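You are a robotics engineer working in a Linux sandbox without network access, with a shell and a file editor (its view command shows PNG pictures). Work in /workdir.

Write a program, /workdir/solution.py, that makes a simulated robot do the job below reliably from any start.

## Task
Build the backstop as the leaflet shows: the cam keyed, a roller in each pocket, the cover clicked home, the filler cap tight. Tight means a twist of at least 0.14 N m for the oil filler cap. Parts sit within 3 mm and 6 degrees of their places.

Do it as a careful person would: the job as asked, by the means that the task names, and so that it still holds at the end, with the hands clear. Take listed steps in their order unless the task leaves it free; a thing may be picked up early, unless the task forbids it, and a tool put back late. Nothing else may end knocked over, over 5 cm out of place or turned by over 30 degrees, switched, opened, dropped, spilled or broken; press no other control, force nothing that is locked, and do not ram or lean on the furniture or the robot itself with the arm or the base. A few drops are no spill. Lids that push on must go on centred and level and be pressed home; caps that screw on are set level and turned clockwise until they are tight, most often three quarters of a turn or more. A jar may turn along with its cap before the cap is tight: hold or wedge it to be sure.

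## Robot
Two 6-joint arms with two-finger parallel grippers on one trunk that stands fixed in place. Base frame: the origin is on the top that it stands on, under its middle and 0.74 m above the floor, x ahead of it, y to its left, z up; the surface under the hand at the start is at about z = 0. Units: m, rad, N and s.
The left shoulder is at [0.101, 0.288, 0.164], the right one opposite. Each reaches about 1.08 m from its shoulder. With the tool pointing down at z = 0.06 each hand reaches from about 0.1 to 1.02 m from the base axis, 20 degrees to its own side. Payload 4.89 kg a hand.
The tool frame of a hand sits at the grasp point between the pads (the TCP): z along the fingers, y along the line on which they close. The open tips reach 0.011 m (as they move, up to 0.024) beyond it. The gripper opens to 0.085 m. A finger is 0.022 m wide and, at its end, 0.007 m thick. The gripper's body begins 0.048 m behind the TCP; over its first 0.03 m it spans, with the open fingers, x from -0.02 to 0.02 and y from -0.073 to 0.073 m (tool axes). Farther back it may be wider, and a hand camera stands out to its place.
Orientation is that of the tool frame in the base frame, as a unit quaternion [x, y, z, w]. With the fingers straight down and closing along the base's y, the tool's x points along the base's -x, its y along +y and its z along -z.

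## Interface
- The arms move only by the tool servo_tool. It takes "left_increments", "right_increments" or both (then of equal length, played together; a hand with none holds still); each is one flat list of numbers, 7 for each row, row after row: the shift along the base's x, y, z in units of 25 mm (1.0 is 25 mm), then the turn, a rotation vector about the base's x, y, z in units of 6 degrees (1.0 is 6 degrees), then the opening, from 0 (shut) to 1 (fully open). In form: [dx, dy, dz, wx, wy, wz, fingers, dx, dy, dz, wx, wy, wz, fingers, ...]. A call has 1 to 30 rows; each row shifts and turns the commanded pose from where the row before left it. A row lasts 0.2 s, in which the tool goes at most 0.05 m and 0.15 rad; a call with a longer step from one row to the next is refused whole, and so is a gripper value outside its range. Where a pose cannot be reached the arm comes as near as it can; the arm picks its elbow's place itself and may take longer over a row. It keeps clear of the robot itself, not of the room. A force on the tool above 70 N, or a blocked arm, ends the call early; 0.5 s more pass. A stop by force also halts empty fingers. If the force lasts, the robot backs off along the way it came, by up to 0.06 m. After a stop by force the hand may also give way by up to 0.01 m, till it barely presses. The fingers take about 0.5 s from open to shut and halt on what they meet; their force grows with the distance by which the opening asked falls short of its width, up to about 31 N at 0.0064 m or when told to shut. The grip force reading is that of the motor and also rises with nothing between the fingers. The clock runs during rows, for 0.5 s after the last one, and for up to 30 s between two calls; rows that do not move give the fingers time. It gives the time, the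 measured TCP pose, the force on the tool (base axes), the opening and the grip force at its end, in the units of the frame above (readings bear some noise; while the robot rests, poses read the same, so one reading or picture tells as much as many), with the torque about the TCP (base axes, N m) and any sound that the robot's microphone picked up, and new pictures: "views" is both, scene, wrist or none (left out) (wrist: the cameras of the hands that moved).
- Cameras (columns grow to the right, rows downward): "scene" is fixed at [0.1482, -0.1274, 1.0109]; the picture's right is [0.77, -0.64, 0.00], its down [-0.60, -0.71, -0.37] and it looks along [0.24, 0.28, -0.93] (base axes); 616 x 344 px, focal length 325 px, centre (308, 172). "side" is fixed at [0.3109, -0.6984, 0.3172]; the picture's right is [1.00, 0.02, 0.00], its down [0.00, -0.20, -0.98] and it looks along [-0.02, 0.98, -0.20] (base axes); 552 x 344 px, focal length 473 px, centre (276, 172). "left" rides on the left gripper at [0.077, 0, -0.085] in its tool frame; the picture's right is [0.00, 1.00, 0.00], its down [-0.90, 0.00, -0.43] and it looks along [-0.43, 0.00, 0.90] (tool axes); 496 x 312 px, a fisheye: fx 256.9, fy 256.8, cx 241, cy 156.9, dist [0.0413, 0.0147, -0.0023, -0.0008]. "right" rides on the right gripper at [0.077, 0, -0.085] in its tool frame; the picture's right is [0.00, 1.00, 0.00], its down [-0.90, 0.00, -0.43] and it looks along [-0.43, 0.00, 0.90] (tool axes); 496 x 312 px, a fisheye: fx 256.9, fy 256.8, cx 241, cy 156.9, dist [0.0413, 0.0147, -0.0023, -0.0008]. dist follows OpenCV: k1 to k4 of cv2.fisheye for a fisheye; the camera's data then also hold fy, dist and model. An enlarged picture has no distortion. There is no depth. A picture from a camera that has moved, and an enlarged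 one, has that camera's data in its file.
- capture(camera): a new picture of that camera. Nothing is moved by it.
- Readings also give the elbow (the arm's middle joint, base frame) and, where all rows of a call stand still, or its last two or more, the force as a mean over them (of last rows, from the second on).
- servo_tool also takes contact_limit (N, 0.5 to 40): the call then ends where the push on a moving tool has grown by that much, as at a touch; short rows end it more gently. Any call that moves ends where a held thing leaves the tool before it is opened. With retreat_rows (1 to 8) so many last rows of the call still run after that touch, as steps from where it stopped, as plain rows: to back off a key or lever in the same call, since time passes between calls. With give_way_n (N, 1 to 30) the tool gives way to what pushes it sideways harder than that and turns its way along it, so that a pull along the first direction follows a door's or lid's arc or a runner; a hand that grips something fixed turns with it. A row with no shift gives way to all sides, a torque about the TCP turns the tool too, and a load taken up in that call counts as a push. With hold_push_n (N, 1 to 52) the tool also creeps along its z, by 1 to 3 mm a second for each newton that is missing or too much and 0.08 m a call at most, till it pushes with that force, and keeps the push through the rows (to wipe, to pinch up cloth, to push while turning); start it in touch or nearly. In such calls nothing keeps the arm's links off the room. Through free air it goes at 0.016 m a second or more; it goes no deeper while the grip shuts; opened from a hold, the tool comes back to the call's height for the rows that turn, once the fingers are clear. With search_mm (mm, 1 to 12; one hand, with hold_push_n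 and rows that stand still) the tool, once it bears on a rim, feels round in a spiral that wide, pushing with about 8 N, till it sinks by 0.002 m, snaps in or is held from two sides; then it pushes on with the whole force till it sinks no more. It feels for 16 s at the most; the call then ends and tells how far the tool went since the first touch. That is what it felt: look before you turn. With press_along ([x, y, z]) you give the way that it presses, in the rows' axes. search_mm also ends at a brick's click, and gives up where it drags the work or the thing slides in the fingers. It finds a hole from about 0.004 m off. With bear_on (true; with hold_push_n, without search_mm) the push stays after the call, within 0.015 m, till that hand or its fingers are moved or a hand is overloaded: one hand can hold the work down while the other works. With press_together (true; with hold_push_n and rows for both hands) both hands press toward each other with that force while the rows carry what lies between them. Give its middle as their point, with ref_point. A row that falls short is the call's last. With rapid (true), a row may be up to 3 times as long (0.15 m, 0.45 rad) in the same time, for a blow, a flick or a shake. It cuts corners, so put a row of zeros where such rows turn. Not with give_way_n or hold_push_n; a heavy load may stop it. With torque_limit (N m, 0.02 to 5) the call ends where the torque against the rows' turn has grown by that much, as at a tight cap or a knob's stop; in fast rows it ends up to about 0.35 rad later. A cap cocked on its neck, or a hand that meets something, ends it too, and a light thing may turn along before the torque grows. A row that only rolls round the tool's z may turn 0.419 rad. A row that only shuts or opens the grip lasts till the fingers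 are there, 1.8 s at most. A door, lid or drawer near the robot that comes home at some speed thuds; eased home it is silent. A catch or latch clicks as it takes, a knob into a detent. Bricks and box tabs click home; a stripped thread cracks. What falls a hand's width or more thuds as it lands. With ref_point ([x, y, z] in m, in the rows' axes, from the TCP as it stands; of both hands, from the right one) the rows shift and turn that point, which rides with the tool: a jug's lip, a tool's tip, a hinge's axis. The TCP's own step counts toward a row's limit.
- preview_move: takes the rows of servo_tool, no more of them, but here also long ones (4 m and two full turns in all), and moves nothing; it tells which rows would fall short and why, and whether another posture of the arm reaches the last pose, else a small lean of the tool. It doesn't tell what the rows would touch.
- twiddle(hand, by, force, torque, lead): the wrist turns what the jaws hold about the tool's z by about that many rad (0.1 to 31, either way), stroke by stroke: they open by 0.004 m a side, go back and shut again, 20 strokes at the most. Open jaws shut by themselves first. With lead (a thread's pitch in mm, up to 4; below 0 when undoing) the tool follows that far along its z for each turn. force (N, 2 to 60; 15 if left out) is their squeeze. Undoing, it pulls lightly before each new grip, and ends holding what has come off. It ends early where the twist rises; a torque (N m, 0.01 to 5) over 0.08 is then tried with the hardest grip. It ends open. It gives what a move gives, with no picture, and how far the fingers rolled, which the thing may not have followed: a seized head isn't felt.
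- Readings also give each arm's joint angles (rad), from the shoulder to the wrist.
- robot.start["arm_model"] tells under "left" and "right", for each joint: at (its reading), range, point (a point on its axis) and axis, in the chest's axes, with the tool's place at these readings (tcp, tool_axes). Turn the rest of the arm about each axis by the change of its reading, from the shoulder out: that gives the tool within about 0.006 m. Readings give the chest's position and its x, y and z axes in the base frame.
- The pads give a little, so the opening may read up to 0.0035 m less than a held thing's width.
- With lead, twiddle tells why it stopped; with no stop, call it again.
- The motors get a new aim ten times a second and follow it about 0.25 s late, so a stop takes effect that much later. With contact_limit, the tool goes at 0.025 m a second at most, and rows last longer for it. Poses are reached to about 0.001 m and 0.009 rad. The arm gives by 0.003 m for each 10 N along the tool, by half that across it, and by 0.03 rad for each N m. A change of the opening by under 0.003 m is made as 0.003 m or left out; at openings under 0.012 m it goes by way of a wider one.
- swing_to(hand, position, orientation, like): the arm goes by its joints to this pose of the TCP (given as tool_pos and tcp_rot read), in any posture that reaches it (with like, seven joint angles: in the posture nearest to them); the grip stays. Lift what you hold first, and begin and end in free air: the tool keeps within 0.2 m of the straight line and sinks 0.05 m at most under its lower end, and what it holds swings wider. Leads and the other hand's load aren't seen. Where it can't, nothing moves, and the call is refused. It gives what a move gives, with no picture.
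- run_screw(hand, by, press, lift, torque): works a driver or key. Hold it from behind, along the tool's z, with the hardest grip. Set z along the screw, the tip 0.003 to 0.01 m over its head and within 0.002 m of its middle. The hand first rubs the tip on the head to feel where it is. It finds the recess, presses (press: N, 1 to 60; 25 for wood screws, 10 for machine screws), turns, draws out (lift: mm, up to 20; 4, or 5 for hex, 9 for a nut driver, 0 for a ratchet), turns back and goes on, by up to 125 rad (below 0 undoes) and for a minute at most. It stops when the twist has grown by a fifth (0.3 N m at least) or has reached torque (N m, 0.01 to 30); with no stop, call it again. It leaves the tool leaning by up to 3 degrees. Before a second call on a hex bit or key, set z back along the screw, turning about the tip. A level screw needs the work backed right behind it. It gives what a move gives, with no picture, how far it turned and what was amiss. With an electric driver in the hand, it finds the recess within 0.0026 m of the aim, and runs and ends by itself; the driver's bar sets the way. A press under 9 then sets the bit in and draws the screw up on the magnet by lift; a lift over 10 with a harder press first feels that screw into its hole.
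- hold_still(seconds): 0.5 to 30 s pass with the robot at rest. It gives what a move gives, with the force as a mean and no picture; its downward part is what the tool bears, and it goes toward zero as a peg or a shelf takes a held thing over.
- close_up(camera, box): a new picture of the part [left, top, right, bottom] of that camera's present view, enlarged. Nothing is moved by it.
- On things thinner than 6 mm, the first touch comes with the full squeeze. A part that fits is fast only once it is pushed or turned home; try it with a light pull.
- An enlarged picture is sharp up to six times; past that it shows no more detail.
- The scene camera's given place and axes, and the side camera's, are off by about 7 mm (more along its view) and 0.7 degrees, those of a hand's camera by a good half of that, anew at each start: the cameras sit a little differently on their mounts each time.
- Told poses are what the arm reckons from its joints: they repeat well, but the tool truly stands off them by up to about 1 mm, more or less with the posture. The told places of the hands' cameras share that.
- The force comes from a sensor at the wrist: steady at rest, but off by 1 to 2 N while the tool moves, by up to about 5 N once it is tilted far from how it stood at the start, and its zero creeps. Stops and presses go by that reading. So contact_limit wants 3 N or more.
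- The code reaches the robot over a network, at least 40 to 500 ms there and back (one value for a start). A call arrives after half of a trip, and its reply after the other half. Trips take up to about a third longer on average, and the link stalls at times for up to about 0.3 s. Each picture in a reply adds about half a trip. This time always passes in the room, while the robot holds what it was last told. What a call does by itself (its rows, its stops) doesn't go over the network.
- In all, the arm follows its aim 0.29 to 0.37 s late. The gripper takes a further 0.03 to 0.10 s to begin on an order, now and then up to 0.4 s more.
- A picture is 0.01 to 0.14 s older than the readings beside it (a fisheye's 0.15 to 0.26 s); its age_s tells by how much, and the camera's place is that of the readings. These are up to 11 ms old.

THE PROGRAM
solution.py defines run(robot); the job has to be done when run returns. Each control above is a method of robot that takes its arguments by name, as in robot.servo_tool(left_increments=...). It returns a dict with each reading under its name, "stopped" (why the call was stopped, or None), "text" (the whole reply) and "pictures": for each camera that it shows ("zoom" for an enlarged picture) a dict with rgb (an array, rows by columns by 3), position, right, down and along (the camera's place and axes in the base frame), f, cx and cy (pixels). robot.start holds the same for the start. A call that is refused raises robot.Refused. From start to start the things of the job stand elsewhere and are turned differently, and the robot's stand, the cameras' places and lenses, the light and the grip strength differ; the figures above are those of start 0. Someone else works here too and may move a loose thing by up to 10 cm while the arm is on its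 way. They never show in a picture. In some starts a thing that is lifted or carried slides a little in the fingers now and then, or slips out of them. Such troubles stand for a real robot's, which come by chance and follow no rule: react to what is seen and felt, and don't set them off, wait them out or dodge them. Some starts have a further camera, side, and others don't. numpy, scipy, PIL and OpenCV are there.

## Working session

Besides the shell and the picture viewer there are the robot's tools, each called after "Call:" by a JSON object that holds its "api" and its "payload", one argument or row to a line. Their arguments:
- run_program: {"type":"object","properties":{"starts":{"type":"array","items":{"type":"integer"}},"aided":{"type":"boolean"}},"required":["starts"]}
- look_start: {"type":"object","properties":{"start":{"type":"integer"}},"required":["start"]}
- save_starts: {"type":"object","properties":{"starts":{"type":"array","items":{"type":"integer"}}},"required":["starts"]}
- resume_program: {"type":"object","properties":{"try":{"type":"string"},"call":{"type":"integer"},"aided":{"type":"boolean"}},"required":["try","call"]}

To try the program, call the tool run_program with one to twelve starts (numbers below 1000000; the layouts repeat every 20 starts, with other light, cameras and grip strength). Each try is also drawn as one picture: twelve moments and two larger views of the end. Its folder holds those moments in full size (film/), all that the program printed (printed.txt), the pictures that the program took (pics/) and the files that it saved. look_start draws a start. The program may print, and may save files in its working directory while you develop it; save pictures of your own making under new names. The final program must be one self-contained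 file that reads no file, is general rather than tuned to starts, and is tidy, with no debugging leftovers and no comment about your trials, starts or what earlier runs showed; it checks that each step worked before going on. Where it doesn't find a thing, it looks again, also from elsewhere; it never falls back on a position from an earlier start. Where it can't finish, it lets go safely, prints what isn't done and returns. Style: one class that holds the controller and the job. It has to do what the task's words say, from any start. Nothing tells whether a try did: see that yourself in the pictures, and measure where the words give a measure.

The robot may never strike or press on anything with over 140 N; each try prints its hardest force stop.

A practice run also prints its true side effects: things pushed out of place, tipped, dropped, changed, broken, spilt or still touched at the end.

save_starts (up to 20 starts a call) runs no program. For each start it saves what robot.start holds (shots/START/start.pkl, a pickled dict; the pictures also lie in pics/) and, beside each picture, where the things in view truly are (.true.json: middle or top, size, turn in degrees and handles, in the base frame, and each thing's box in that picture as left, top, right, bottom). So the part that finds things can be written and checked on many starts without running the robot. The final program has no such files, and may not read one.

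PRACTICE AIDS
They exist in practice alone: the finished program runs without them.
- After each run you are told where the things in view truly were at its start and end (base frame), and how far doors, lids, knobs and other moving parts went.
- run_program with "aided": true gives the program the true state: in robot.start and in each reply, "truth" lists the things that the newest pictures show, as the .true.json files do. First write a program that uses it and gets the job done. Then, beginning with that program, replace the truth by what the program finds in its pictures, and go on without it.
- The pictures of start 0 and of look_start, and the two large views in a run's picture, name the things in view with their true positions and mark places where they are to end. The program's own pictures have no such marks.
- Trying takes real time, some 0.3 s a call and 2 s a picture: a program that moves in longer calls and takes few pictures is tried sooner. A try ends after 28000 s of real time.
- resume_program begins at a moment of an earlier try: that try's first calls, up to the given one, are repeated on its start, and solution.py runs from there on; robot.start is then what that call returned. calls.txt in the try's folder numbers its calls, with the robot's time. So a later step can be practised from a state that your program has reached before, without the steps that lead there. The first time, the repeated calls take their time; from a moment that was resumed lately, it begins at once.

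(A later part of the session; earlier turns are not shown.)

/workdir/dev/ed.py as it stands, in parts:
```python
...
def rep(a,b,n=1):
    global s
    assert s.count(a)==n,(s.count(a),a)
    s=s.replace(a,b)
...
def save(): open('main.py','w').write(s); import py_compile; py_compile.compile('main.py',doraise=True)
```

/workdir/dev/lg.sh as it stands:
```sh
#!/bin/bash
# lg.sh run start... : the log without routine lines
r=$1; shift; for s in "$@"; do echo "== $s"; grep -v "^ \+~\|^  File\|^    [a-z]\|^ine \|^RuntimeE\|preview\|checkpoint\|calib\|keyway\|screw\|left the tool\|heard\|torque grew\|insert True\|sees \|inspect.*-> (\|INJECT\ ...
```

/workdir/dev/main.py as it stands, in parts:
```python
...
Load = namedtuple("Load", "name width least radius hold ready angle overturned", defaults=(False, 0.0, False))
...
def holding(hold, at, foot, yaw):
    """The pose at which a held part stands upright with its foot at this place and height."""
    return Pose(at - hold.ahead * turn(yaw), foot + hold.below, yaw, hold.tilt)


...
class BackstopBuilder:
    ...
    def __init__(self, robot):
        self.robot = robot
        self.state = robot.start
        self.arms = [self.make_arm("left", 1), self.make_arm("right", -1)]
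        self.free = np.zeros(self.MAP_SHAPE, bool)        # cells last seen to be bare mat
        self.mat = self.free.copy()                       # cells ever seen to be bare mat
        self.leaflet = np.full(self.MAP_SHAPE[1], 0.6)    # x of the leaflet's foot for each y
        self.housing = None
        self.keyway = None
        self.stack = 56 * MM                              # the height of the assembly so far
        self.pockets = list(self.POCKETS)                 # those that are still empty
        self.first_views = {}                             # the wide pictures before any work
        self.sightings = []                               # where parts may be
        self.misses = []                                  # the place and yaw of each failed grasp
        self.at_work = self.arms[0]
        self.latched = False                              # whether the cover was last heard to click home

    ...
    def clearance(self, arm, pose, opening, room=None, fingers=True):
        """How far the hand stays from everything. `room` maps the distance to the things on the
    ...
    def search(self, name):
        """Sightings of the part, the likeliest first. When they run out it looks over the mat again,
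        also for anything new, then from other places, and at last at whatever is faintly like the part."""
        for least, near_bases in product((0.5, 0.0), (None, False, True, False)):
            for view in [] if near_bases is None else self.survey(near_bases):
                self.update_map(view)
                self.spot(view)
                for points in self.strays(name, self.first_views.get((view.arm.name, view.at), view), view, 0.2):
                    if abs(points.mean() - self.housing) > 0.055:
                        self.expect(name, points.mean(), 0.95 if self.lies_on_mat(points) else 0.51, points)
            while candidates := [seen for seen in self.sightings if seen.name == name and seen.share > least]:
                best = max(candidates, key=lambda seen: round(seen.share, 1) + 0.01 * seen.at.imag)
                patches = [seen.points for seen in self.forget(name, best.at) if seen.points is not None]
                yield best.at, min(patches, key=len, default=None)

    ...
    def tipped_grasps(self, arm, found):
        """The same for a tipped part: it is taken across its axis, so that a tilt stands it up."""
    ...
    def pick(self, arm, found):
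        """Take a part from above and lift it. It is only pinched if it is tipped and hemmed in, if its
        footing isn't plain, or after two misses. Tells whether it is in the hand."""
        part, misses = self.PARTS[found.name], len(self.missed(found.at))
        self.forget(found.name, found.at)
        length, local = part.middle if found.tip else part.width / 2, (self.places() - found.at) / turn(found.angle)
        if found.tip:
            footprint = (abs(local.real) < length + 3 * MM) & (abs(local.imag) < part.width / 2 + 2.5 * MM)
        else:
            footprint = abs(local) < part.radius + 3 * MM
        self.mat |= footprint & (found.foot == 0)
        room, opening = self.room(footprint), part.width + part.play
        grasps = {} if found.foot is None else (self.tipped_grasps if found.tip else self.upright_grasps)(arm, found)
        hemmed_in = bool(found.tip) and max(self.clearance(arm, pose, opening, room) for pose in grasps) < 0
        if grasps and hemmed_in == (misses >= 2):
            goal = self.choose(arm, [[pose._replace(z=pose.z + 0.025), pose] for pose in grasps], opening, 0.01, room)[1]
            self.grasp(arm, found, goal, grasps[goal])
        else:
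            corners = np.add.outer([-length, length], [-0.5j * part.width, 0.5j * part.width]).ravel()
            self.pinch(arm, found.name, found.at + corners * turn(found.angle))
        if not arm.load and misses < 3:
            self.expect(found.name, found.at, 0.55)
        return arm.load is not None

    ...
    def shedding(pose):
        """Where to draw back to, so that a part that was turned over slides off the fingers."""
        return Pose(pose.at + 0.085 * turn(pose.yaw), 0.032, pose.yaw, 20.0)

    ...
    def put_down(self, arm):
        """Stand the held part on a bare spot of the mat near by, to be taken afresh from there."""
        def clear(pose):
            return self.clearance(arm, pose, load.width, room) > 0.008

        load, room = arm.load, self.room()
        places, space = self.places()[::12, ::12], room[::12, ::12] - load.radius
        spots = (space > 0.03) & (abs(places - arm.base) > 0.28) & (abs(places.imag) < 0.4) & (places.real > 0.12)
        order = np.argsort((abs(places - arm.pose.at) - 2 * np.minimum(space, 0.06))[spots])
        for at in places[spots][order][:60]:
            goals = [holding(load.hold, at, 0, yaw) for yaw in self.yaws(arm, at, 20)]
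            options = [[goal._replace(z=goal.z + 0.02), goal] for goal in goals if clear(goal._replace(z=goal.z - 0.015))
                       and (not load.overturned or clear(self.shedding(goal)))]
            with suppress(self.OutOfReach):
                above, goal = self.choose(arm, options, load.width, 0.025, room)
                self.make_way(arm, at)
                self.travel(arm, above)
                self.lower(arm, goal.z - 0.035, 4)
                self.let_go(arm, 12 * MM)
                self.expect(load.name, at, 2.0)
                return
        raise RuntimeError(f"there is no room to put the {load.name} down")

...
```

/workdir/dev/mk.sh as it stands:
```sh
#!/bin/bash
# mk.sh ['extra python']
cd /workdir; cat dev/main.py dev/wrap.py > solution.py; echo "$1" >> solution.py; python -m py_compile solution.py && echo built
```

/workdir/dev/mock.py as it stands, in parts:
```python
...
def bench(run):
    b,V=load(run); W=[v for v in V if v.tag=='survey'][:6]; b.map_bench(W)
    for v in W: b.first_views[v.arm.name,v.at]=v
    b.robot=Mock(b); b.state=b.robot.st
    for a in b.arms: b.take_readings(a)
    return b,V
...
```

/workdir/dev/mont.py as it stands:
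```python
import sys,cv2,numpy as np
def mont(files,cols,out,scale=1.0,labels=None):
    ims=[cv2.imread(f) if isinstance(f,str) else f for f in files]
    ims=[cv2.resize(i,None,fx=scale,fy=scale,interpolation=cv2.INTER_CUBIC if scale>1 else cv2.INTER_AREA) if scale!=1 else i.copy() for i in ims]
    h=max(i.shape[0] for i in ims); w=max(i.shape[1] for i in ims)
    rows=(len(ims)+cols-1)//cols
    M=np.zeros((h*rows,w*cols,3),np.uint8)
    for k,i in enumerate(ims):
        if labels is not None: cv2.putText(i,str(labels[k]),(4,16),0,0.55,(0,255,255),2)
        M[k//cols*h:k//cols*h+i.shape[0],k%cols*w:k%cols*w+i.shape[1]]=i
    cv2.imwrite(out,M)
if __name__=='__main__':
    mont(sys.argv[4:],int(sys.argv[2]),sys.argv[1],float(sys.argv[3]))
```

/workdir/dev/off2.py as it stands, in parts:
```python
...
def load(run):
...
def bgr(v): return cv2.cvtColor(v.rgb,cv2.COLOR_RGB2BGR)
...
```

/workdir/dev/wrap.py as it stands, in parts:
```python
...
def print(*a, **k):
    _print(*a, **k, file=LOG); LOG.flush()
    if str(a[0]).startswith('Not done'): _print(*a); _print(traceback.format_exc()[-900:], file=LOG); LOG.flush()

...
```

```bash
cd /workdir/dev; cat mock.py; cat ed.py; cat off2.py
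```

```text
"""kinematic mock: smoke-test the motion code"""
from off2 import *
class Mock:
    class Refused(Exception): pass
    def __init__(s,b): s.b=b; s.st=dict(b.state,stopped=None,text=''); s.width=0.012; s.n=0
    def servo_tool(s,**k):
        s.n+=1
        for h in ('left','right'):
            if h+'_increments' in k:
                rows=np.array(k[h+'_increments']).reshape(-1,7); assert len(rows)<=30 and np.isfinite(rows).all()
                assert (np.linalg.norm(rows[:,:3],axis=1)<=2).all() and rows[:,6].max()<=1 and rows[:,6].min()>=0,rows
                p=np.array(s.st[h+'_tool_pos']); r=Rotation.from_quat(s.st[h+'_tcp_rot'])
                for x in rows: p=p+x[:3]*.025; r=Rotation.from_rotvec(x[3:6]*6,degrees=True)*r
                s.st=dict(s.st,**{h+'_tool_pos':p,h+'_tcp_rot':r.as_quat(),h+'_opening':max(rows[-1,6]*.085,s.width)})
        return s.st
    def hold_still(s,**k): return s.st
    def preview_move(s,**k): return dict(text='')
def bench(run):
    b,V=load(run); W=[v for v in V if v.tag=='survey'][:6]; b.map_bench(W)
    for v in W: b.first_views[v.arm.name,v.at]=v
    b.robot=Mock(b); b.state=b.robot.st
    for a in b.arms: b.take_readings(a)
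    return b,V
if __name__=='__main__':
    for run in ('042_start430','042_start435'):
        b,V=bench(run)
        for name,tip in (('roller',90.),('key',90.),('cap',90.),('cap',41.),('cap',100.),('cam',0.),('cover',0.)):
            arm=b.arms[1]; b.robot.width=b.PARTS[name].width; t=time.time()
            b.pick(arm,SimpleNamespace(name=name,at=0.3-0.3j,angle=30.,tip=tip,foot=0.)); ld=arm.load; b.put_down(arm); print(name,tip,np.round(b.sightings[-1].at,3),round(arm.pose.tilt),round(time.time()-t,1))
        for name in ('cam','cover','roller'):
            r=b.PARTS[name].radius; g=b.grid(0.3-0.3j,60,0.0007); pts=g[abs(g-(0.3-0.3j))<r]
            for k in range(2):
                t=time.time(); b.misses=[(0.3-0.3j,0)]*k; b.pinch(arm,name,pts); o=arm.load.overturned; b.put_down(arm); print(name,o,np.round(b.sightings[-1].at,3),round(time.time()-t,1))
s=open('main.py').read()
def rep(a,b,n=1):
    global s
    assert s.count(a)==n,(s.count(a),a)
    s=s.replace(a,b)
def between(a,b,new):
    global s
    i=s.index(a); j=s.index(b,i); s=s[:i]+new+s[j:]
def save(): open('main.py','w').write(s); import py_compile; py_compile.compile('main.py',doraise=True)
"""load debug-run views"""
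import sys,pickle,glob,time; sys.path.insert(0,'/workdir/dev')
from main import *
from mont import mont
np.set_printoptions(precision=2,suppress=True,linewidth=200)
def load(run):
    run=run if run.startswith('/') else '/workdir/runs/'+run
    d=pickle.load(open(run+'/data.pkl','rb')); s=int(run.split('start')[-1])%20
    st=pickle.load(open(f'/workdir/shots/{s}/start.pkl','rb'))
    b=BackstopBuilder(SimpleNamespace(start=st)); A={a.name:a for a in b.arms}; views=[]
    for v in d['views']:
        a=A[v['hand']]
        if v['housing'] is not None: a.mount,a.floor,a.housing,a.mat=v['mount'],v['floor'],v['housing'],v['mat']; b.housing=v['housing']; b.keyway=v['keyway']
        w=b.make_view(a,v,np.array(v['tool_pos']),v['at']); w.tag=v['tag']; w.rgb=v['rgb']; w.raw=v; w.n=v['n']; views.append(w)
    return b,views
def bgr(v): return cv2.cvtColor(v.rgb,cv2.COLOR_RGB2BGR)
def draw(b,v,outline,at,angle=0,im=None,col=(0,0,255)):
    im=bgr(v) if im is None else im
    for p in b.project(v,xyz(at+outline[:,0]*turn(angle),outline[:,2])): cv2.circle(im,tuple(np.rint(p*8).astype(int)),8,col,-1,shift=3)
    return im
```

```bash
cd /workdir/dev; cat > e55.py <<'E'
exec(open('ed.py').read())
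rep('''            options = [[goal._replace(z=goal.z + 0.02), goal] for goal in goals if clear(goal._replace(z=goal.z - 0.015))
                       and (not load.overturned or clear(self.shedding(goal)))]
''','''            options = [[goal._replace(z=goal.z + 0.02), goal] for goal in goals
                       if clear(goal._replace(z=min(goal.z, 0.035)))
                       and (not load.overturned or clear(self.shedding(goal)))]
''')
save()
E
python e55.py; cat > t49.py <<'E'
from mock import *
b,V=bench('043_start439'); arm=b.arms[0]; room=np.full(b.MAP_SHAPE,0.2)
for name,tip in (('roller',90.),('key',90.),('cap',90.),('cap',41.),('cap',100.)):
    g=b.tipped_grasps(arm,SimpleNamespace(name=name,at=0.3+0.3j,angle=30.,tip=tip,foot=0.)); out=set()
    for pose,hold in g.items():
        p=b.PARTS[name]; arm.load=Load(name,p.width,0,p.radius,hold); goal=holding(hold,0.3+0.3j,0,0)
        c1=b.clearance(arm,goal._replace(z=min(goal.z,.035)),p.width,room); arm.load=None
        c0=b.clearance(arm,pose,p.width+p.play,room)
        out.add((pose.tilt,hold.tilt,round(c0*1000),round(c1*1000)))
    print(name,tip,sorted(out))
E
python t49.py
```

```text
roller 90.0 [(-40, np.float64(50.0), 30, 41), (-35, np.float64(55.0), 41, 30), (-30, np.float64(60.0), 52, 20), (50, np.float64(-40.0), 39, 33), (55, np.float64(-35.0), 29, 44), (60, np.float64(-30.0), 19, 56)]
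key 90.0 [(-40, np.float64(50.0), 30, 46), (-35, np.float64(55.0), 41, 35), (-30, np.float64(60.0), 52, 25), (50, np.float64(-40.0), 39, 38), (55, np.float64(-35.0), 29, 49), (60, np.float64(-30.0), 19, 60)]
cap 90.0 [(-40, 50.0, 34, 44), (-35, 55.0, 46, 33), (-30, 60.0, 57, 23), (50, -40.0, 42, 36), (55, -35.0, 32, 47), (60, -30.0, 21, 59)]
cap 41.0 [(-40, 1.0, 34, 107), (-35, 6.0, 46, 106), (-30, 11.0, 57, 105), (-25, 16.0, 68, 100), (-20, 21.0, 79, 94), (-15, 26.0, 88, 87), (-10, 31.0, 97, 79), (-5, 36.0, 105, 71), (0, 41.0, 108, 61), (5, -36.0, 107, 45), (5, 46.0, 107, 52), (10, -31.0, 105, 57), (10, 51.0, 105, 42), (15, -26.0, 101, 68), (15, 56.0, 101, 31), (20, -21.0, 94, 77), (25, -16.0, 87, 87), (30, -11.0, 79, 95), (35, -6.0, 71, 103), (40, -1.0, 62, 107), (45, 4.0, 52, 107), (50, 9.0, 42, 105), (55, 14.0, 32, 102), (60, 19.0, 21, 96)]
cap 100.0 [(-40, 60.0, 34, 23), (60, -40.0, 21, 36)]
```

```bash
cd /workdir/dev; cat > e56.py <<'E'
exec(open('ed.py').read())
rep('''                    if abs(points.mean() - self.housing) > 0.055:
''','''                    if abs(points.mean() - self.housing) > 0.055 and abs(points.mean() - self.key_block) > 0.015:
''')
rep('''        self.keyway = None
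''','''        self.keyway = None
        self.key_block = np.inf                           # its place, once the key has left its hole
''')
rep('''        self.mat |= footprint & (found.foot == 0)
''','''        self.mat |= footprint & (found.foot == 0)
        if found.foot:
            self.key_block = found.at
''')
save()
E
python e56.py; python mock.py | tail -3; ./mk.sh
```

```text
cover False (0.404-0.34j) 0.1
roller False (0.38-0.292j) 0.1
roller False (0.38-0.292j) 0.1
built
```

Call:
{"api": "run_program", "payload": {
  "starts": [455,456,457,458,459,466,467,468,469,460],
  "aided": true
}}

```text
start 455: the program ran to its end; ended at 1014 s after 629 calls; force stops 0; side effects: none; picture: runs/044_start455/film.png
truly, at the start (base frame, m): star cam middle [0.166, 0.188, 0.017], turned 174.0 degrees; black shaft key middle [0.38, 0.115, 0.022], turned -90.0 degrees; clutch roller middle [0.209, -0.019, 0.013], turned -167.0 degrees; clutch roller middle [0.217, 0.119, 0.013], turned 172.0 degrees; clutch roller middle [0.211, 0.084, 0.013], turned 154.0 degrees; clutch roller middle [0.234, -0.087, 0.013], turned -24.0 degrees; clutch roller middle [0.41, -0.118, 0.013], turned -2.0 degrees; backstop cover middle [0.344, 0.204, 0.014], turned -60.0 degrees; oil filler cap middle [0.158, -0.194, 0.012], turned -40.0 degrees; wire brush middle [0.61, 0.395, 0.02], turned -110.0 degrees; backstop leaflet middle [0.571, 0.022, 0.133], turned -82.0 degrees; masking tape middle [0.59, -0.405, 0.013], turned -90.0 degrees
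truly, at the end (base frame, m): star cam middle [0.339, -0.005, 0.035], turned -89.0 degrees; black shaft key middle [0.327, -0.005, 0.042], turned -89.0 degrees; clutch roller middle [0.317, -0.022, 0.031], turned -129.0 degrees; clutch roller middle [0.317, 0.012, 0.031], turned 115.0 degrees; clutch roller middle [0.349, 0.022, 0.031], turned -6.0 degrees; clutch roller middle [0.348, -0.032, 0.031], turned 129.0 degrees; clutch roller middle [0.369, -0.006, 0.031], turned -77.0 degrees; backstop cover middle [0.34, -0.005, 0.058], turned 124.0 degrees; oil filler cap middle [0.34, -0.005, 0.075], turned -22.0 degrees; wire brush middle [0.61, 0.395, 0.02], turned -110.0 degrees

start 456: the program ran to its end; ended at 1729 s after 1190 calls; force stops 0; side effects: none; picture: runs/044_start456/film.png
truly, at the start (base frame, m): star cam middle [0.168, -0.01, 0.017], turned -56.0 degrees; black shaft key middle [0.38, 0.165, 0.022], turned -90.0 degrees; clutch roller middle [0.315, -0.158, 0.013], turned 150.0 degrees; clutch roller middle [0.24, 0.027, 0.013], turned -28.0 degrees; clutch roller middle [0.17, 0.115, 0.013], turned 118.0 degrees; clutch roller middle [0.446, -0.111, 0.013], turned -169.0 degrees; clutch roller middle [0.206, -0.142, 0.013], turned 177.0 degrees; backstop cover middle [0.212, 0.284, 0.014], turned 8.0 degrees; oil filler cap middle [0.414, 0.179, 0.012], turned 79.0 degrees; backstop leaflet middle [0.582, 0.044, 0.133], turned -87.0 degrees; wire brush middle [0.61, 0.445, 0.02], turned -110.0 degrees; masking tape middle [0.59, -0.355, 0.013], turned -90.0 degrees
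truly, at the end (base frame, m): star cam middle [0.339, 0.045, 0.035], turned -90.0 degrees; black shaft key middle [0.328, 0.045, 0.042], turned -90.0 degrees; clutch roller middle [0.368, 0.045, 0.031], turned -144.0 degrees; clutch roller middle [0.317, 0.028, 0.031], turned -92.0 degrees; clutch roller middle [0.317, 0.063, 0.031], turned 29.0 degrees; clutch roller middle [0.349, 0.072, 0.031], turned -74.0 degrees; clutch roller middle [0.348, 0.017, 0.031], turned -67.0 degrees; backstop cover middle [0.34, 0.045, 0.058], turned 1.0 degrees; oil filler cap middle [0.34, 0.045, 0.075], turned 154.0 degrees; wire brush middle [0.61, 0.445, 0.02], turned -110.0 degrees; masking tape middle [0.59, -0.355, 0.013], turned -90.0 degrees

start 457: the program ran to its end; ended at 834 s after 461 calls; force stops 0; side effects: none; picture: runs/044_start457/film.png
truly, at the start (base frame, m): star cam middle [0.179, 0.183, 0.017], turned 11.0 degrees; black shaft key middle [0.43, 0.215, 0.022], turned -90.0 degrees; clutch roller middle [0.158, -0.182, 0.013], turned 45.0 degrees; clutch roller middle [0.26, 0.045, 0.013], turned 54.0 degrees; clutch roller middle [0.486, -0.073, 0.013], turned -79.0 degrees; clutch roller middle [0.517, 0.04, 0.013], turned -124.0 degrees; clutch roller middle [0.271, 0.002, 0.013], turned -24.0 degrees; backstop cover middle [0.324, 0.39, 0.014], turned -47.0 degrees; oil filler cap middle [0.511, 0.164, 0.012], turned 126.0 degrees; backstop leaflet middle [0.655, 0.125, 0.133], turned -92.0 degrees; wire brush middle [0.66, 0.495, 0.02], turned -110.0 degrees; masking tape middle [0.64, -0.305, 0.013], turned -90.0 degrees
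truly, at the end (base frame, m): star cam middle [0.39, 0.095, 0.035], turned -89.0 degrees; black shaft key middle [0.378, 0.095, 0.042], turned -91.0 degrees; clutch roller middle [0.367, 0.112, 0.031], turned 13.0 degrees; clutch roller middle [0.367, 0.078, 0.031], turned -6.0 degrees; clutch roller middle [0.399, 0.122, 0.031], turned -148.0 degrees; clutch roller middle [0.419, 0.094, 0.031], turned -36.0 degrees; clutch roller middle [0.399, 0.067, 0.031], turned -13.0 degrees; backstop cover middle [0.39, 0.095, 0.058], turned -53.0 degrees; oil filler cap middle [0.39, 0.095, 0.075], turned 102.0 degrees; wire brush middle [0.66, 0.495, 0.02], turned -110.0 degrees

start 458: the program ran to its end; ended at 845 s after 499 calls; force stops 0; side effects: none; picture: runs/044_start458/film.png
truly, at the start (base frame, m): star cam middle [0.219, 0.1, 0.017], turned -50.0 degrees; black shaft key middle [0.43, 0.115, 0.022], turned -90.0 degrees; clutch roller middle [0.473, 0.129, 0.006], turned -95.0 degrees; clutch roller middle [0.304, -0.096, 0.013], turned -158.0 degrees; clutch roller middle [0.198, -0.227, 0.013], turned -123.0 degrees; clutch roller middle [0.365, -0.122, 0.013], turned -99.0 degrees; clutch roller middle [0.395, -0.108, 0.013], turned 92.0 degrees; backstop cover middle [0.36, 0.265, 0.014], turned -77.0 degrees; oil filler cap middle [0.399, -0.235, 0.012], turned 137.0 degrees; backstop leaflet middle [0.607, -0.108, 0.133], turned -98.0 degrees; wire brush middle [0.66, 0.395, 0.02], turned -110.0 degrees; masking tape middle [0.64, -0.405, 0.013], turned -90.0 degrees
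truly, at the end (base frame, m): star cam middle [0.389, -0.005, 0.035], turned -90.0 degrees; black shaft key middle [0.377, -0.005, 0.042], turned -90.0 degrees; clutch roller middle [0.399, 0.022, 0.031], turned -124.0 degrees; clutch roller middle [0.367, -0.022, 0.031], turned -47.0 degrees; clutch roller middle [0.367, 0.012, 0.031], turned -158.0 degrees; clutch roller middle [0.418, -0.006, 0.031], turned 79.0 degrees; clutch roller middle [0.398, -0.033, 0.031], turned -170.0 degrees; backstop cover middle [0.39, -0.005, 0.058], turned -83.0 degrees; oil filler cap middle [0.39, -0.005, 0.075], turned -31.0 degrees; masking tape middle [0.64, -0.405, 0.013], turned -90.0 degrees; wire brush middle [0.66, 0.395, 0.02], turned -110.0 degrees

start 459: the program ran to its end; ended at 2358 s after 1490 calls; force stops 0; side effects: none; picture: runs/044_start459/film.png
truly, at the start (base frame, m): star cam middle [0.225, -0.059, 0.017], turned 135.0 degrees; black shaft key middle [0.43, 0.215, 0.022], turned -90.0 degrees; clutch roller middle [0.495, 0.089, 0.013], turned -34.0 degrees; clutch roller middle [0.464, 0.079, 0.013], turned -28.0 degrees; clutch roller middle [0.228, 0.174, 0.013], turned 143.0 degrees; clutch roller middle [0.419, -0.115, 0.013], turned 171.0 degrees; clutch roller middle [0.161, -0.165, 0.013], turned 146.0 degrees; backstop cover middle [0.288, 0.246, 0.014], turned 84.0 degrees; oil filler cap middle [0.489, 0.204, 0.012], turned 134.0 degrees; backstop leaflet middle [0.656, 0.126, 0.133], turned -91.0 degrees; wire brush middle [0.66, 0.495, 0.02], turned -110.0 degrees; masking tape middle [0.64, -0.305, 0.013], turned -90.0 degrees
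truly, at the end (base frame, m): star cam middle [0.389, 0.095, 0.035], turned -90.0 degrees; black shaft key middle [0.378, 0.095, 0.042], turned -88.0 degrees; clutch roller middle [0.419, 0.091, 0.031], turned 105.0 degrees; clutch roller middle [0.4, 0.122, 0.031], turned -118.0 degrees; clutch roller middle [0.367, 0.111, 0.031], turned 63.0 degrees; clutch roller middle [0.399, 0.068, 0.031], turned -15.0 degrees; clutch roller middle [0.367, 0.078, 0.031], turned -44.0 degrees; backstop cover middle [0.288, 0.246, 0.014], turned 84.0 degrees; oil filler cap middle [0.489, 0.204, 0.012], turned 134.0 degrees; wire brush middle [0.66, 0.495, 0.02], turned -110.0 degrees
Not done: roller, cover, cap (no roller was found within reach).

start 466: the program ran to its end; ended at 800 s after 533 calls; force stops 0; side effects: none; picture: runs/044_start466/film.png
truly, at the start (base frame, m): star cam middle [0.352, 0.269, 0.017], turned -56.0 degrees; black shaft key middle [0.43, 0.215, 0.022], turned -90.0 degrees; clutch roller middle [0.386, 0.192, 0.013], turned 123.0 degrees; clutch roller middle [0.359, -0.298, 0.013], turned -15.0 degrees; clutch roller middle [0.51, 0.137, 0.013], turned -158.0 degrees; clutch roller middle [0.24, -0.199, 0.013], turned -53.0 degrees; clutch roller middle [0.487, 0.077, 0.013], turned 141.0 degrees; backstop cover middle [0.474, 0.356, 0.014], turned 161.0 degrees; oil filler cap middle [0.209, 0.172, 0.012], turned 13.0 degrees; backstop leaflet middle [0.641, 0.063, 0.133], turned -89.0 degrees; wire brush middle [0.66, 0.495, 0.02], turned -110.0 degrees; masking tape middle [0.64, -0.305, 0.013], turned -90.0 degrees
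truly, at the end (base frame, m): star cam middle [0.389, 0.095, 0.035], turned -90.0 degrees; black shaft key middle [0.378, 0.095, 0.042], turned -88.0 degrees; clutch roller middle [0.399, 0.122, 0.031], turned -21.0 degrees; clutch roller middle [0.367, 0.113, 0.031], turned 37.0 degrees; clutch roller middle [0.419, 0.095, 0.031], turned -106.0 degrees; clutch roller middle [0.367, 0.079, 0.031], turned -18.0 degrees; clutch roller middle [0.398, 0.067, 0.031], turned 180.0 degrees; backstop cover middle [0.39, 0.095, 0.058], turned 157.0 degrees; oil filler cap middle [0.39, 0.095, 0.075], turned 70.0 degrees; wire brush middle [0.66, 0.495, 0.02], turned -110.0 degrees

start 467: the program ran to its end; ended at 1876 s after 1070 calls; force stops 0; side effects: none; picture: runs/044_start467/film.png
truly, at the start (base frame, m): star cam middle [0.075, 0.119, 0.017], turned -58.0 degrees; black shaft key middle [0.33, 0.165, 0.022], turned -90.0 degrees; clutch roller middle [0.369, 0.213, 0.013], turned 39.0 degrees; clutch roller middle [0.383, -0.145, 0.013], turned 48.0 degrees; clutch roller middle [0.142, -0.293, 0.013], turned -54.0 degrees; clutch roller middle [0.244, -0.374, 0.013], turned 94.0 degrees; backstop cover middle [0.398, 0.365, 0.014], turned 122.0 degrees; oil filler cap middle [0.333, -0.057, 0.012], turned 103.0 degrees; backstop leaflet middle [0.532, 0.021, 0.133], turned -90.0 degrees; masking tape middle [0.54, -0.355, 0.013], turned -90.0 degrees; wire brush middle [0.56, 0.445, 0.02], turned -110.0 degrees
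truly, at the end (base frame, m): star cam middle [0.29, 0.045, 0.035], turned -90.0 degrees; black shaft key middle [0.278, 0.045, 0.042], turned -90.0 degrees; clutch roller middle [0.299, 0.072, 0.031], turned -166.0 degrees; clutch roller middle [0.298, 0.018, 0.031], turned -175.0 degrees; clutch roller middle [0.267, 0.062, 0.031], turned 99.0 degrees; clutch roller middle [0.319, 0.045, 0.031], turned 120.0 degrees; backstop cover middle [0.29, 0.045, 0.058], turned 116.0 degrees; oil filler cap middle [0.29, 0.045, 0.075], turned -16.0 degrees; wire brush middle [0.56, 0.445, 0.02], turned -110.0 degrees; masking tape middle [0.54, -0.355, 0.013], turned -90.0 degrees

start 468: the program ran to its end; ended at 1113 s after 699 calls; force stops 0; side effects: none; picture: runs/044_start468/film.png
truly, at the start (base frame, m): star cam middle [0.326, 0.185, 0.017], turned -17.0 degrees; black shaft key middle [0.43, 0.115, 0.022], turned -90.0 degrees; clutch roller middle [0.269, -0.08, 0.013], turned -19.0 degrees; clutch roller middle [0.334, 0.103, 0.013], turned 78.0 degrees; clutch roller middle [0.4, -0.237, 0.013], turned -38.0 degrees; clutch roller middle [0.371, -0.402, 0.013], turned -17.0 degrees; clutch roller middle [0.348, -0.225, 0.013], turned -52.0 degrees; backstop cover middle [0.46, 0.31, 0.014], turned 63.0 degrees; oil filler cap middle [0.287, -0.173, 0.012], turned 42.0 degrees; backstop leaflet middle [0.642, 0.007, 0.133], turned -90.0 degrees; masking tape middle [0.64, -0.405, 0.013], turned -90.0 degrees; wire brush middle [0.66, 0.395, 0.02], turned -110.0 degrees
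truly, at the end (base frame, m):

start 469: the program ran to its end; ended at 729 s after 487 calls; force stops 0; side effects: none; picture: runs/044_start469/film.png
truly, at the start (base frame, m): star cam middle [0.492, 0.034, 0.017], turned 84.0 degrees; black shaft key middle [0.43, 0.215, 0.022], turned -90.0 degrees; clutch roller middle [0.464, 0.093, 0.013], turned 23.0 degrees; clutch roller middle [0.236, 0.123, 0.013], turned 57.0 degrees; clutch roller middle [0.425, -0.13, 0.013], turned 31.0 degrees; clutch roller middle [0.377, -0.092, 0.013], turned 54.0 degrees; clutch roller middle [0.291, 0.001, 0.013], turned 7.0 degrees; backstop cover middle [0.451, 0.462, 0.014], turned 22.0 degrees; oil filler cap middle [0.471, 0.167, 0.012], turned 18.0 degrees; backstop leaflet middle [0.65, 0.082, 0.133], turned -89.0 degrees; wire brush middle [0.66, 0.495, 0.02], turned -110.0 degrees; masking tape middle [0.64, -0.305, 0.013], turned -90.0 degrees
truly, at the end (base frame, m): star cam middle [0.389, 0.095, 0.035], turned -90.0 degrees; black shaft key middle [0.377, 0.095, 0.042], turned -91.0 degrees; clutch roller middle [0.418, 0.094, 0.031], turned -162.0 degrees; clutch roller middle [0.367, 0.112, 0.031], turned -24.0 degrees; clutch roller middle [0.398, 0.122, 0.031], turned 15.0 degrees; clutch roller middle [0.399, 0.067, 0.031], turned 144.0 degrees; clutch roller middle [0.367, 0.078, 0.031], turned -64.0 degrees; backstop cover middle [0.39, 0.095, 0.058], turned 20.0 degrees; oil filler cap middle [0.39, 0.095, 0.075], turned 123.0 degrees; wire brush middle [0.66, 0.495, 0.02], turned -110.0 degrees

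start 460: the program ran to its end; ended at 724 s after 487 calls; force stops 0; side effects: none; picture: runs/044_start460/film.png
truly, at the start (base frame, m): star cam middle [0.223, 0.116, 0.017], turned -158.0 degrees; black shaft key middle [0.43, 0.215, 0.022], turned -90.0 degrees; clutch roller middle [0.317, 0.142, 0.013], turned -21.0 degrees; clutch roller middle [0.364, -0.114, 0.013], turned -168.0 degrees; clutch roller middle [0.454, -0.109, 0.013], turned 81.0 degrees; clutch roller middle [0.238, -0.015, 0.013], turned -175.0 degrees; clutch roller middle [0.27, -0.01, 0.013], turned 18.0 degrees; backstop cover middle [0.346, 0.44, 0.014], turned -85.0 degrees; oil filler cap middle [0.32, 0.204, 0.012], turned 171.0 degrees; backstop leaflet middle [0.622, 0.038, 0.133], turned -80.0 degrees; wire brush middle [0.66, 0.495, 0.02], turned -110.0 degrees; masking tape middle [0.64, -0.305, 0.013], turned -90.0 degrees
truly, at the end (base frame, m): star cam middle [0.389, 0.095, 0.035], turned -90.0 degrees; black shaft key middle [0.377, 0.095, 0.042], turned -91.0 degrees; clutch roller middle [0.367, 0.112, 0.031], turned -68.0 degrees; clutch roller middle [0.399, 0.122, 0.031], turned 86.0 degrees; clutch roller middle [0.418, 0.094, 0.031], turned -21.0 degrees; clutch roller middle [0.399, 0.067, 0.031], turned 29.0 degrees; clutch roller middle [0.367, 0.078, 0.031], turned 70.0 degrees; backstop cover middle [0.39, 0.095, 0.058], turned -88.0 degrees; oil filler cap middle [0.39, 0.095, 0.075], turned -179.0 degrees; wire brush middle [0.66, 0.495, 0.02], turned -110.0 degrees
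```

```bash
cd /workdir/dev; W=2600 ./lg.sh 044 459 456 467 468 455 | sed 's/install roller|[0-9]* got t35$//' | grep -v '^$'; grep -c DROPPED ../runs/044_*/log.txt; grep -h tighten ../runs/044_*/log.txt | cut -c1-40
```

```text
== 459
82 install cam|92 no(488,204)|106 got t0
install key|139 got t0
install roller|205 got t35|251 pinch roller False at (27,-5) n 285 tilt 35 z 72 open 0.0248|=(28,-5) r 29 z 0.031 tilt 5|=(73,-16) r 76 z 0.013 tilt 0|269 pinch roller False at (27,-5) n 286 tilt 0 z 77 open 0.024|287 pinch roller False at (27,-5) n 295 tilt 0 z 77 open 0.0268|306 pinch roller False at (27,-5) n 273 tilt 35 z 72 open 0.024|350 got t35|386 insert False foot 49.9 open 0.012 F [-1.7  0.4 -0.9]|392 down(500,44)t35|432 got t35|435 DROP|=(79,53) r 96 z 0.006 tilt 90|479 got t35
install roller|514 DROP|=(-233,-272) r 358 z 0.006 tilt 90|543 no(263,516)|550 no(214,-33)|555 no(251,-76)|560 no(208,-78)|565 no(283,-266)|613 pinch roller True at (80,52) n 4 tilt 0 z 25 open 0.0268|613 got t0|619 down(500,92)t0|633 got t-30|639 down(500,-52)t60|656 got t35|688 insert False foot 50.3 open 0.012 F [-1.3 -0.6 -1.3]|695 down(500,20)t35|731 got t35|734 DROP|772 got t-40|779 down(164,-100)t50|791 got t35
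install roller|819 no(85,-255)|828 no(603,-263)|877 DROP|=(110,-39) r 117 z 0.006 tilt 90|=(-23,-17) r 29 z 0.031 tilt 180|905 no(68,-272)|910 no(265,530)|915 no(90,-257)|924 no(605,-261)|933 no(36,-282)|974 no(260,505)|986 got t-30|992 down(500,-52)t60|1009 got t35|1046 insert False foot 49.8 open 0.0116 F [-1.1 -0.7 -0.8]|1052 down(260,44)t35|1082 got t35
install roller|1106 no(282,-273)|1146 no(270,-269)|1155 no(85,-253)|1234 no(290,198)|1239 no(124,160)|1246 no(247,-41)|1251 no(196,-51)|1256 no(141,-156)|1261 no(606,-261)|1266 no(587,-502)|1271 no(453,-510)|1276 no(360,-513)|1281 no(608,-564)|1322 no(262,512)|1329 no(86,-255)|1338 no(605,-262)|1343 no(281,-268)|1392 no(125,164)|1399 no(605,-571)|1406 no(290,198)|1414 no(603,-510)|1419 no(410,-512)|1424 no(586,-513)|1465 no(262,511)|1472 no(84,-254)|1481 no(607,-261)|1486 no(281,-275)|Not done: roller, cover, cap (no roller was found within reach).|Traceback (most recent call last):||1490 end|
== 456
82 install cam|103 got t0
install key|138 got t0
install roller|237 got t35|240 DROP|=(63,-112) r 129 z 0.006 tilt 90|281 got t35
install roller|314 got t35|317 DROP|=(1,-282) r 282 z 0.006 tilt 90|335 pinch roller False at (1,-36) n 214 tilt 0 z 77 open 0.02|351 pinch roller False at (1,-36) n 121 tilt 0 z 75 open 0.0241|375 no(273,523)|380 no(273,279)|385 no(179,19)|390 no(145,13)|397 no(500,-172)|451 pinch roller True at (63,-111) n 4 tilt 0 z 25 open 0.0116|451 got t0|457 down(428,-196)t0|469 got t-30|475 down(428,-268)t60|490 DROP|=(88,-337) r 349 z 0.006 tilt 90|508 pinch roller False at (-0,-37) n 148 tilt 0 z 77 open 0.0179|524 pinch roller False at (0,-36) n 184 tilt 0 z 75 open 0.0289|557 got t-30|564 down(380,-316)t60|577 got t-30|583 down(380,-388)t60|596 got t35
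install roller|622 no(78,254)|627 no(269,-73)|635 pinch roller False at (-70,-119) n 169 tilt 0 z 41 open 0.02|643 no(286,-79)|654 pinch roller False at (-53,-125) n 166 tilt 0 z 41 open 0.0208|662 no(272,-276)|672 pinch roller False at (-67,-321) n 97 tilt 0 z 41 open 0.0168|728 got t-35|731 DROP|=(79,-362) r 371 z 0.006 tilt 90|750 no(271,514)|797 got t-40|803 down(404,-244)t50|816 got t35|819 DROP|=(31,-115) r 119 z 0.006 tilt 90|838 no(80,255)|843 no(283,-75)|855 pinch roller False at (-56,-120) n 338 tilt -2 z 26 open 0.036|916 pinch roller True at (31,-115) n 4 tilt 0 z 25 open 0.012|916 got t0|922 down(380,-220)t0|937 got t-30|943 down(452,-220)t60|956 got t35
install cover|1061 got t0
install cap|1105 got t0|1179 tighten 0.307 32 0.35 [-1.   1.5  6.9]|1190 end|
== 467
82 install cam|102 got t0
install key|146 got t0
install roller|265 got t35|268 DROP|=(-149,-248) r 289 z 0.006 tilt 90|307 got t35|310 DROP|=(-9,-208) r 208 z 0.006 tilt 90|343 no(72,249)|352 no(440,232)|358 no(89,146)|403 pinch roller False at (-9,-208) n 4 tilt 0 z 25 open 0.0268|=(-9,-304) r 304 z 0.006 tilt 90|406 pick roller False tilt 0 open 0.0268|423 got t-30|430 down(140,-100)t60|450 got t35|453 DROP|=(-144,-132) r 195 z 0.006 tilt 90|482 no(440,232)|489 no(280,-162)|546 got t-30|574 down(308,-196)t60|589 got t35|592 DROP|=(-49,-85) r 98 z 0.006 tilt 90|631 got t-30|637 down(332,-340)t60|652 got t35
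install roller|719 pinch roller False at (-49,-84) n 4 tilt 0 z 36 open 0.0328|=(-50,-85) r 99 z 0.006 tilt 90|=(-23,-17) r 29 z 0.031 tilt 180|722 pick roller False tilt 0 open 0.0328|737 pinch roller True at (-49,-84) n 4 tilt 0 z 25 open 0.0115|737 got t0|743 down(164,-4)t0|761 got t-30|770 down(140,92)t60|790 got t35
install roller|849 no(72,249)|911 got t35
install cover|945 got t0
install cap|984 got t0|1059 tighten 0.27 36 0.39 [ 1.  -2.6  5.4]|1070 end|
== 468
82 install cam|102 got t0
install key|131 got t0
install roller|198 DROP|=(-115,-60) r 130 z 0.006 tilt 90|244 got t35
install roller|337 no(349,202)|384 got t-30|390 down(212,-28)t60|405 got t35|408 DROP|=(-141,-80) r 162 z 0.006 tilt 90|429 no(80,-251)|438 no(279,-515)|491 got t-40|498 down(236,-4)t50|513 got t35
install cover|555 got t0
install cap|595 got t5|602 down(164,-52)t46|617 got t0|688 tighten 0.257 32 0.32 [-0.8 -2.1  5.3]|699 end|
== 455
82 install cam|103 got t0|112 DROP|=(-1,-0) r 1 z 0.035 tilt 0|127 pinch cam True at (1,0) n 7176 tilt 0 z 70 open 0.0398|135 down(140,-76)t0|156 got t0
install key|186 got t0
install cover|388 got t0|412 pinch cover True at (2,-0) n 15199 tilt 0 z 76 open 0.0526|415 DROP|=(-107,-51) r 119 z 0.014 tilt 180|466 no(234,-50)|476 pinch cover True at (-105,-51) n 12759 tilt -50 z 38 open 0.0215|485 down(140,44)t20|504 got t0
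install cap|544 got t0|618 tighten 0.283 32 0.3 [-1.6  0.7  4.5]|629 end|
../runs/044_start455/log.txt:2
../runs/044_start456/log.txt:5
../runs/044_start457/log.txt:0
../runs/044_start458/log.txt:0
../runs/044_start459/log.txt:4
../runs/044_start460/log.txt:0
../runs/044_start466/log.txt:0
../runs/044_start467/log.txt:4
../runs/044_start468/log.txt:2
../runs/044_start469/log.txt:0
[618] t=995 tighten 0.283 32 0.3 [-1.6  
[1179] t=1711 tighten 0.307 32 0.35 [-1.
[450] t=813 tighten 0.447 28 0.47 [-1.2 
[488] t=824 tighten 0.24 36 0.24 [-0.4 -
[476] t=707 tighten 0.26 28 0.28 [-1.8  
[522] t=783 tighten 0.277 24 0.37 [-2.  
[1059] t=1853 tighten 0.27 36 0.39 [ 1. 
[688] t=1093 tighten 0.257 32 0.32 [-0.8
[476] t=712 tighten 0.243 28 0.31 [-1.8 
```

View /workdir/runs/044_start468/film.png

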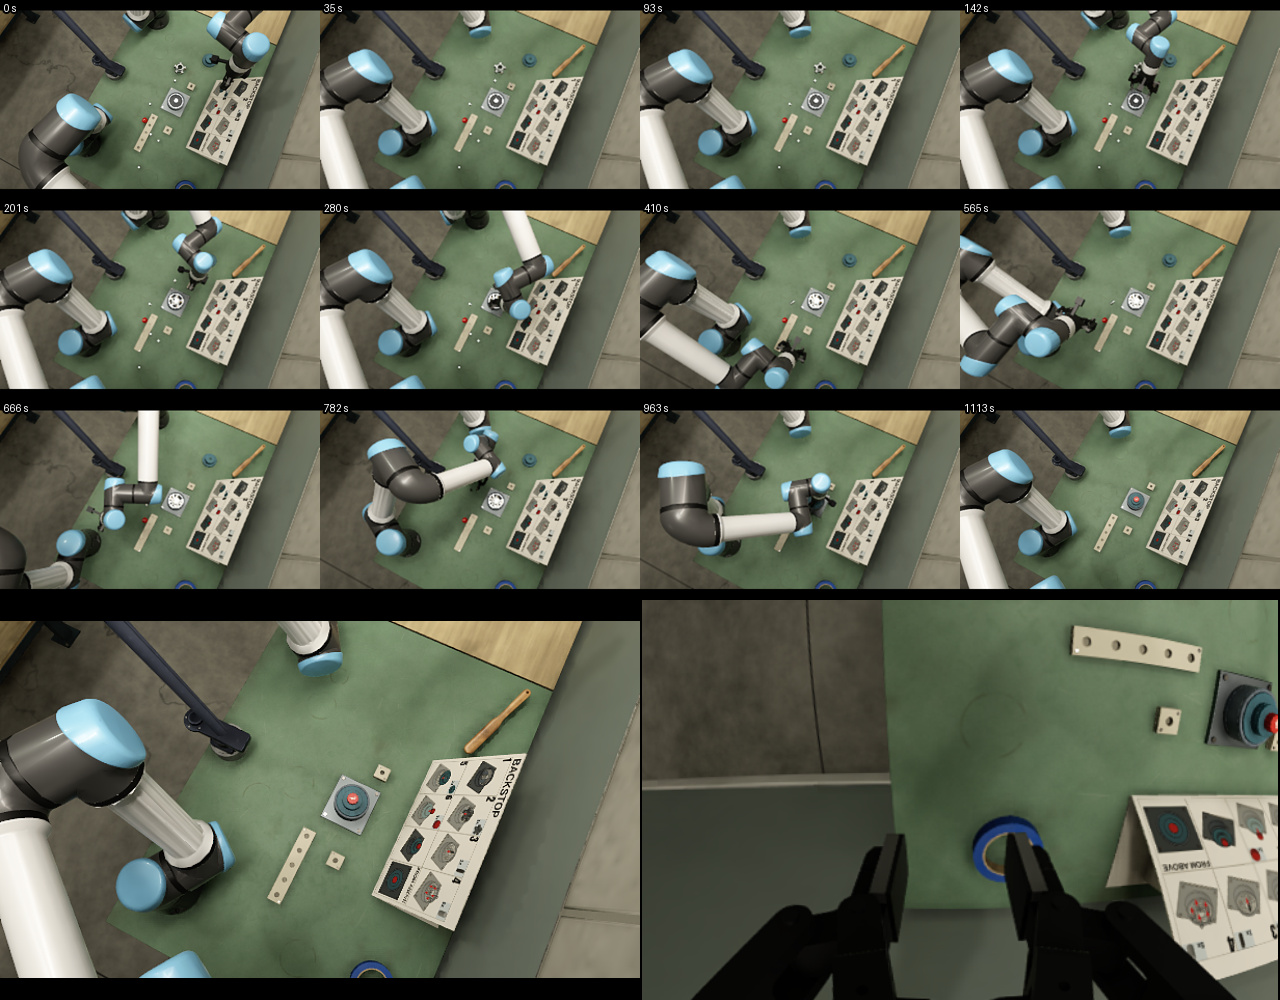

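```bash
cd /workdir/dev; awk '/\[205\]/,/\[251\]/' ../runs/044_start459/log.txt | cut -c1-170 | head -20; awk '$1>=200 && $1<=226' ../runs/044_start459/trace.txt | cut -c1-230
```

```text
[205] t=324 pick roller True yaw 42 tilt 35 open 0.0116
[214] t=341 insert True foot 23.4 open 0.0116 F [-2.1  0.6  0.1]
[221] t=349 sees False ('(-0.4,-5.3)', 4.2, 1.0)
[226] t=353 sees False None
[231] t=357 sees False None
[236] t=362 sees False None
[251] t=397 pinch roller False at (27.0,-5.4) n 285 yaw -187 tilt 35 z 72 open 0.0248
200 317.1 servo l 2 {} aim [499.63  92.99  76.16] 41.8 35.0 err [-0.83  0.31  0.84] [-0.01 -0.11  0.07] F [1.3, 0.3, 1.7] T [0.04, 0.01, -0.04] o 0.022 
201 318.3 servo l 2 {} aim [499.63  92.99  74.16] 41.8 35.0 err [ 0.17 -0.49 -0.16] [ 0.16 -0.24 -0.36] F [1.3, 0.0, 1.7] T [0.09, 0.02, -0.05] o 0.022 
202 319.5 servo l 2 {} aim [499.63  92.99  72.16] 41.8 35.0 err [ 0.87  0.71 -0.46] [-0.38  0.13  0.04] F [1.1, 0.0, 2.1] T [0.1, -0.02, -0.05] o 0.0224 
203 321.6 servo l 7 {'contact_limit': 6} aim [499.63  92.99  47.16] 41.8 35.0 err [-0.23  0.11 -0.36] [-0.01 -0.11  0.07] F [1.3, 0.0, 1.8] T [0.09, 0.01, -0.05] o 0.022 
204 322.8 servo l 1 {} aim [499.63  92.99  47.16] 41.8 35.0 err [-0.03  0.11 -0.06] [0.34 0.29 0.06] F [1.4, 0.5, 2.3] T [0.04, -0.01, -0.02] o 0.0116 
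205 324.4 servo l 4 {} aim [499.63  92.99  77.16] 41.8 35.0 err [-0.23  0.21 -0.26] [0.34 0.29 0.06] F [1.1, -0.1, 0.6] T [0.06, 0.05, -0.07] o 0.0116 
207 331.3 servo l 30 {} aim [426.34  94.38 117.16] -145.9 35.0 err [0.46 1.02 0.04] [-0.21 -0.04  0.26] F [-0.7, 1.1, -0.8] T [-0.1, -0.14, -0.13] o 0.0116 
208 333.4 servo l 7 {} aim [412.77  94.64 105.1 ] -180.7 35.0 err [ 0.13  1.36 -0.  ] [-0.19 -0.17  0.15] F [-1.8, 0.8, -0.2] T [-0.09, -0.19, -0.04] o 0.0116 
209 334.6 hold_ l 0 {'seconds': 0.5} aim [412.77  94.64 105.1 ] -180.7 35.0 err [ 0.23  1.36 -0.  ] [-0.3  -0.02  0.12] F [-1.9, 0.6, -0.3] T [-0.07, -0.22, -0.01] o 0.0116 
210 335.7 servo l 2 {} aim [412.77  94.64 103.1 ] -180.7 35.0 err [ 0.03  1.26 -0.2 ] [-0.3  -0.02  0.12] F [-1.9, 0.2, 0.2] T [-0.02, -0.16, 0.0] o 0.0116 
211 336.9 servo l 2 {} aim [412.77  94.64 101.1 ] -180.7 35.0 err [ 0.33  0.16 -0.2 ] [-0.3  -0.02  0.12] F [-2.1, 0.5, -0.1] T [-0.05, -0.23, -0.03] o 0.0116 
212 338.1 servo l 2 {} aim [412.77  94.64  99.1 ] -180.7 35.0 err [-0.47  0.26 -0.3 ] [0.54 0.08 0.14] F [-2.0, 0.1, 0.0] T [0.01, -0.2, -0.02] o 0.0116 
213 339.2 servo l 2 {} aim [412.77  94.64  97.1 ] -180.7 35.0 err [ 0.43  0.06 -0.4 ] [-0.05 -0.02 -0.28] F [-2.1, 0.5, -0.2] T [-0.04, -0.22, -0.03] o 0.0116 
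214 341.4 servo l 7 {'contact_limit': 5} aim [412.77  94.64  69.5 ] -180.7 35.0 err [-0.47  0.26  1.  ] [-0.05 -0.02 -0.28] F [-2.1, 0.6, 0.1] T [-0.05, -0.2, -0.02] o 0.0116 
215 342.5 servo l 1 {} aim [412.77  94.64  69.5 ] -180.7 35.0 err [-0.47  0.16  0.9 ] [-0.08 -0.02  0.19] F [-2.0, 0.7, 0.0] T [-0.06, -0.21, -0.06] o 0.0156 
216 344.1 servo l 4 {} aim [412.77  94.64  99.5 ] -180.7 35.0 err [-0.57  0.36  0.9 ] [-0.08 -0.02  0.19] F [-2.1, 0.3, -0.7] T [-0.06, -0.29, -0.02] o 0.0156 
217 345.4 servo l 1 {} aim [412.77  94.64  99.5 ] -180.7 35.0 err [-0.47  0.26  0.9 ] [-0.08 -0.02  0.19] F [-2.2, 0.1, -0.7] T [-0.01, -0.28, 0.0] o 0.0608 
219 347.5 servo l 6 {} aim [388.02  88.59 141.71] -171.3 25.4 err [-0.72  0.31  0.89] [-0.19  0.02 -0.06] F [-0.8, 0.4, -1.1] T [-0.05, -0.17, -0.04] o 0.0608 
220 348.6 hold_ l 0 {'seconds': 0.5} aim [388.02  88.59 141.71] -171.3 25.4 err [-0.62  0.31  0.89] [-0.19  0.02 -0.06] F [-1.0, 0.4, -1.0] T [-0.04, -0.18, -0.04] o 0.0608 
222 349.8 servo l 1 {} aim [387.83  88.68 141.98] -171.3 25.4 err [-0.43  0.22  0.62] [-0.19  0.02 -0.06] F [-1.0, 0.5, -1.1] T [-0.05, -0.2, -0.06] o 0.0608 
224 351.7 servo l 5 {} aim [367.62  63.86 141.71] -175.3 25.4 err [-0.22 -0.06 -0.01] [-0.11 -0.04  0.02] F [-1.0, 0.4, -0.2] T [-0.05, -0.11, 0.0] o 0.0608 
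225 352.9 hold_ l 0 {'seconds': 0.5} aim [367.62  63.86 141.71] -175.3 25.4 err [-0.12 -0.06 -0.01] [-0.11 -0.04  0.02] F [-1.1, 0.6, -0.1] T [-0.07, -0.12, -0.03] o 0.0608 
```

```bash
cd /workdir/dev; cat mont.py; python - <<'E'
from off2 import *
b,V=load('044_start459')
print([(v.n,v.tag) for v in V if 195<v.n<260])
W=[v for v in V if 205<v.n<245]
ims=[cv2.resize(bgr(v),(500,500)) for v in W[:3]]
cv2.imwrite('a.png',np.hstack(ims))
E
```

```text
import sys,cv2,numpy as np
def mont(files,cols,out,scale=1.0,labels=None):
    ims=[cv2.imread(f) if isinstance(f,str) else f for f in files]
    ims=[cv2.resize(i,None,fx=scale,fy=scale,interpolation=cv2.INTER_CUBIC if scale>1 else cv2.INTER_AREA) if scale!=1 else i.copy() for i in ims]
    h=max(i.shape[0] for i in ims); w=max(i.shape[1] for i in ims)
    rows=(len(ims)+cols-1)//cols
    M=np.zeros((h*rows,w*cols,3),np.uint8)
    for k,i in enumerate(ims):
        if labels is not None: cv2.putText(i,str(labels[k]),(4,16),0,0.55,(0,255,255),2)
        M[k//cols*h:k//cols*h+i.shape[0],k%cols*w:k%cols*w+i.shape[1]]=i
    cv2.imwrite(out,M)
if __name__=='__main__':
    mont(sys.argv[4:],int(sys.argv[2]),sys.argv[1],float(sys.argv[3]))
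[(221, 'roller_after'), (226, 'roller_after'), (231, 'roller_after'), (236, 'roller_after'), (241, 'overview'), (259, 'overview')]
```

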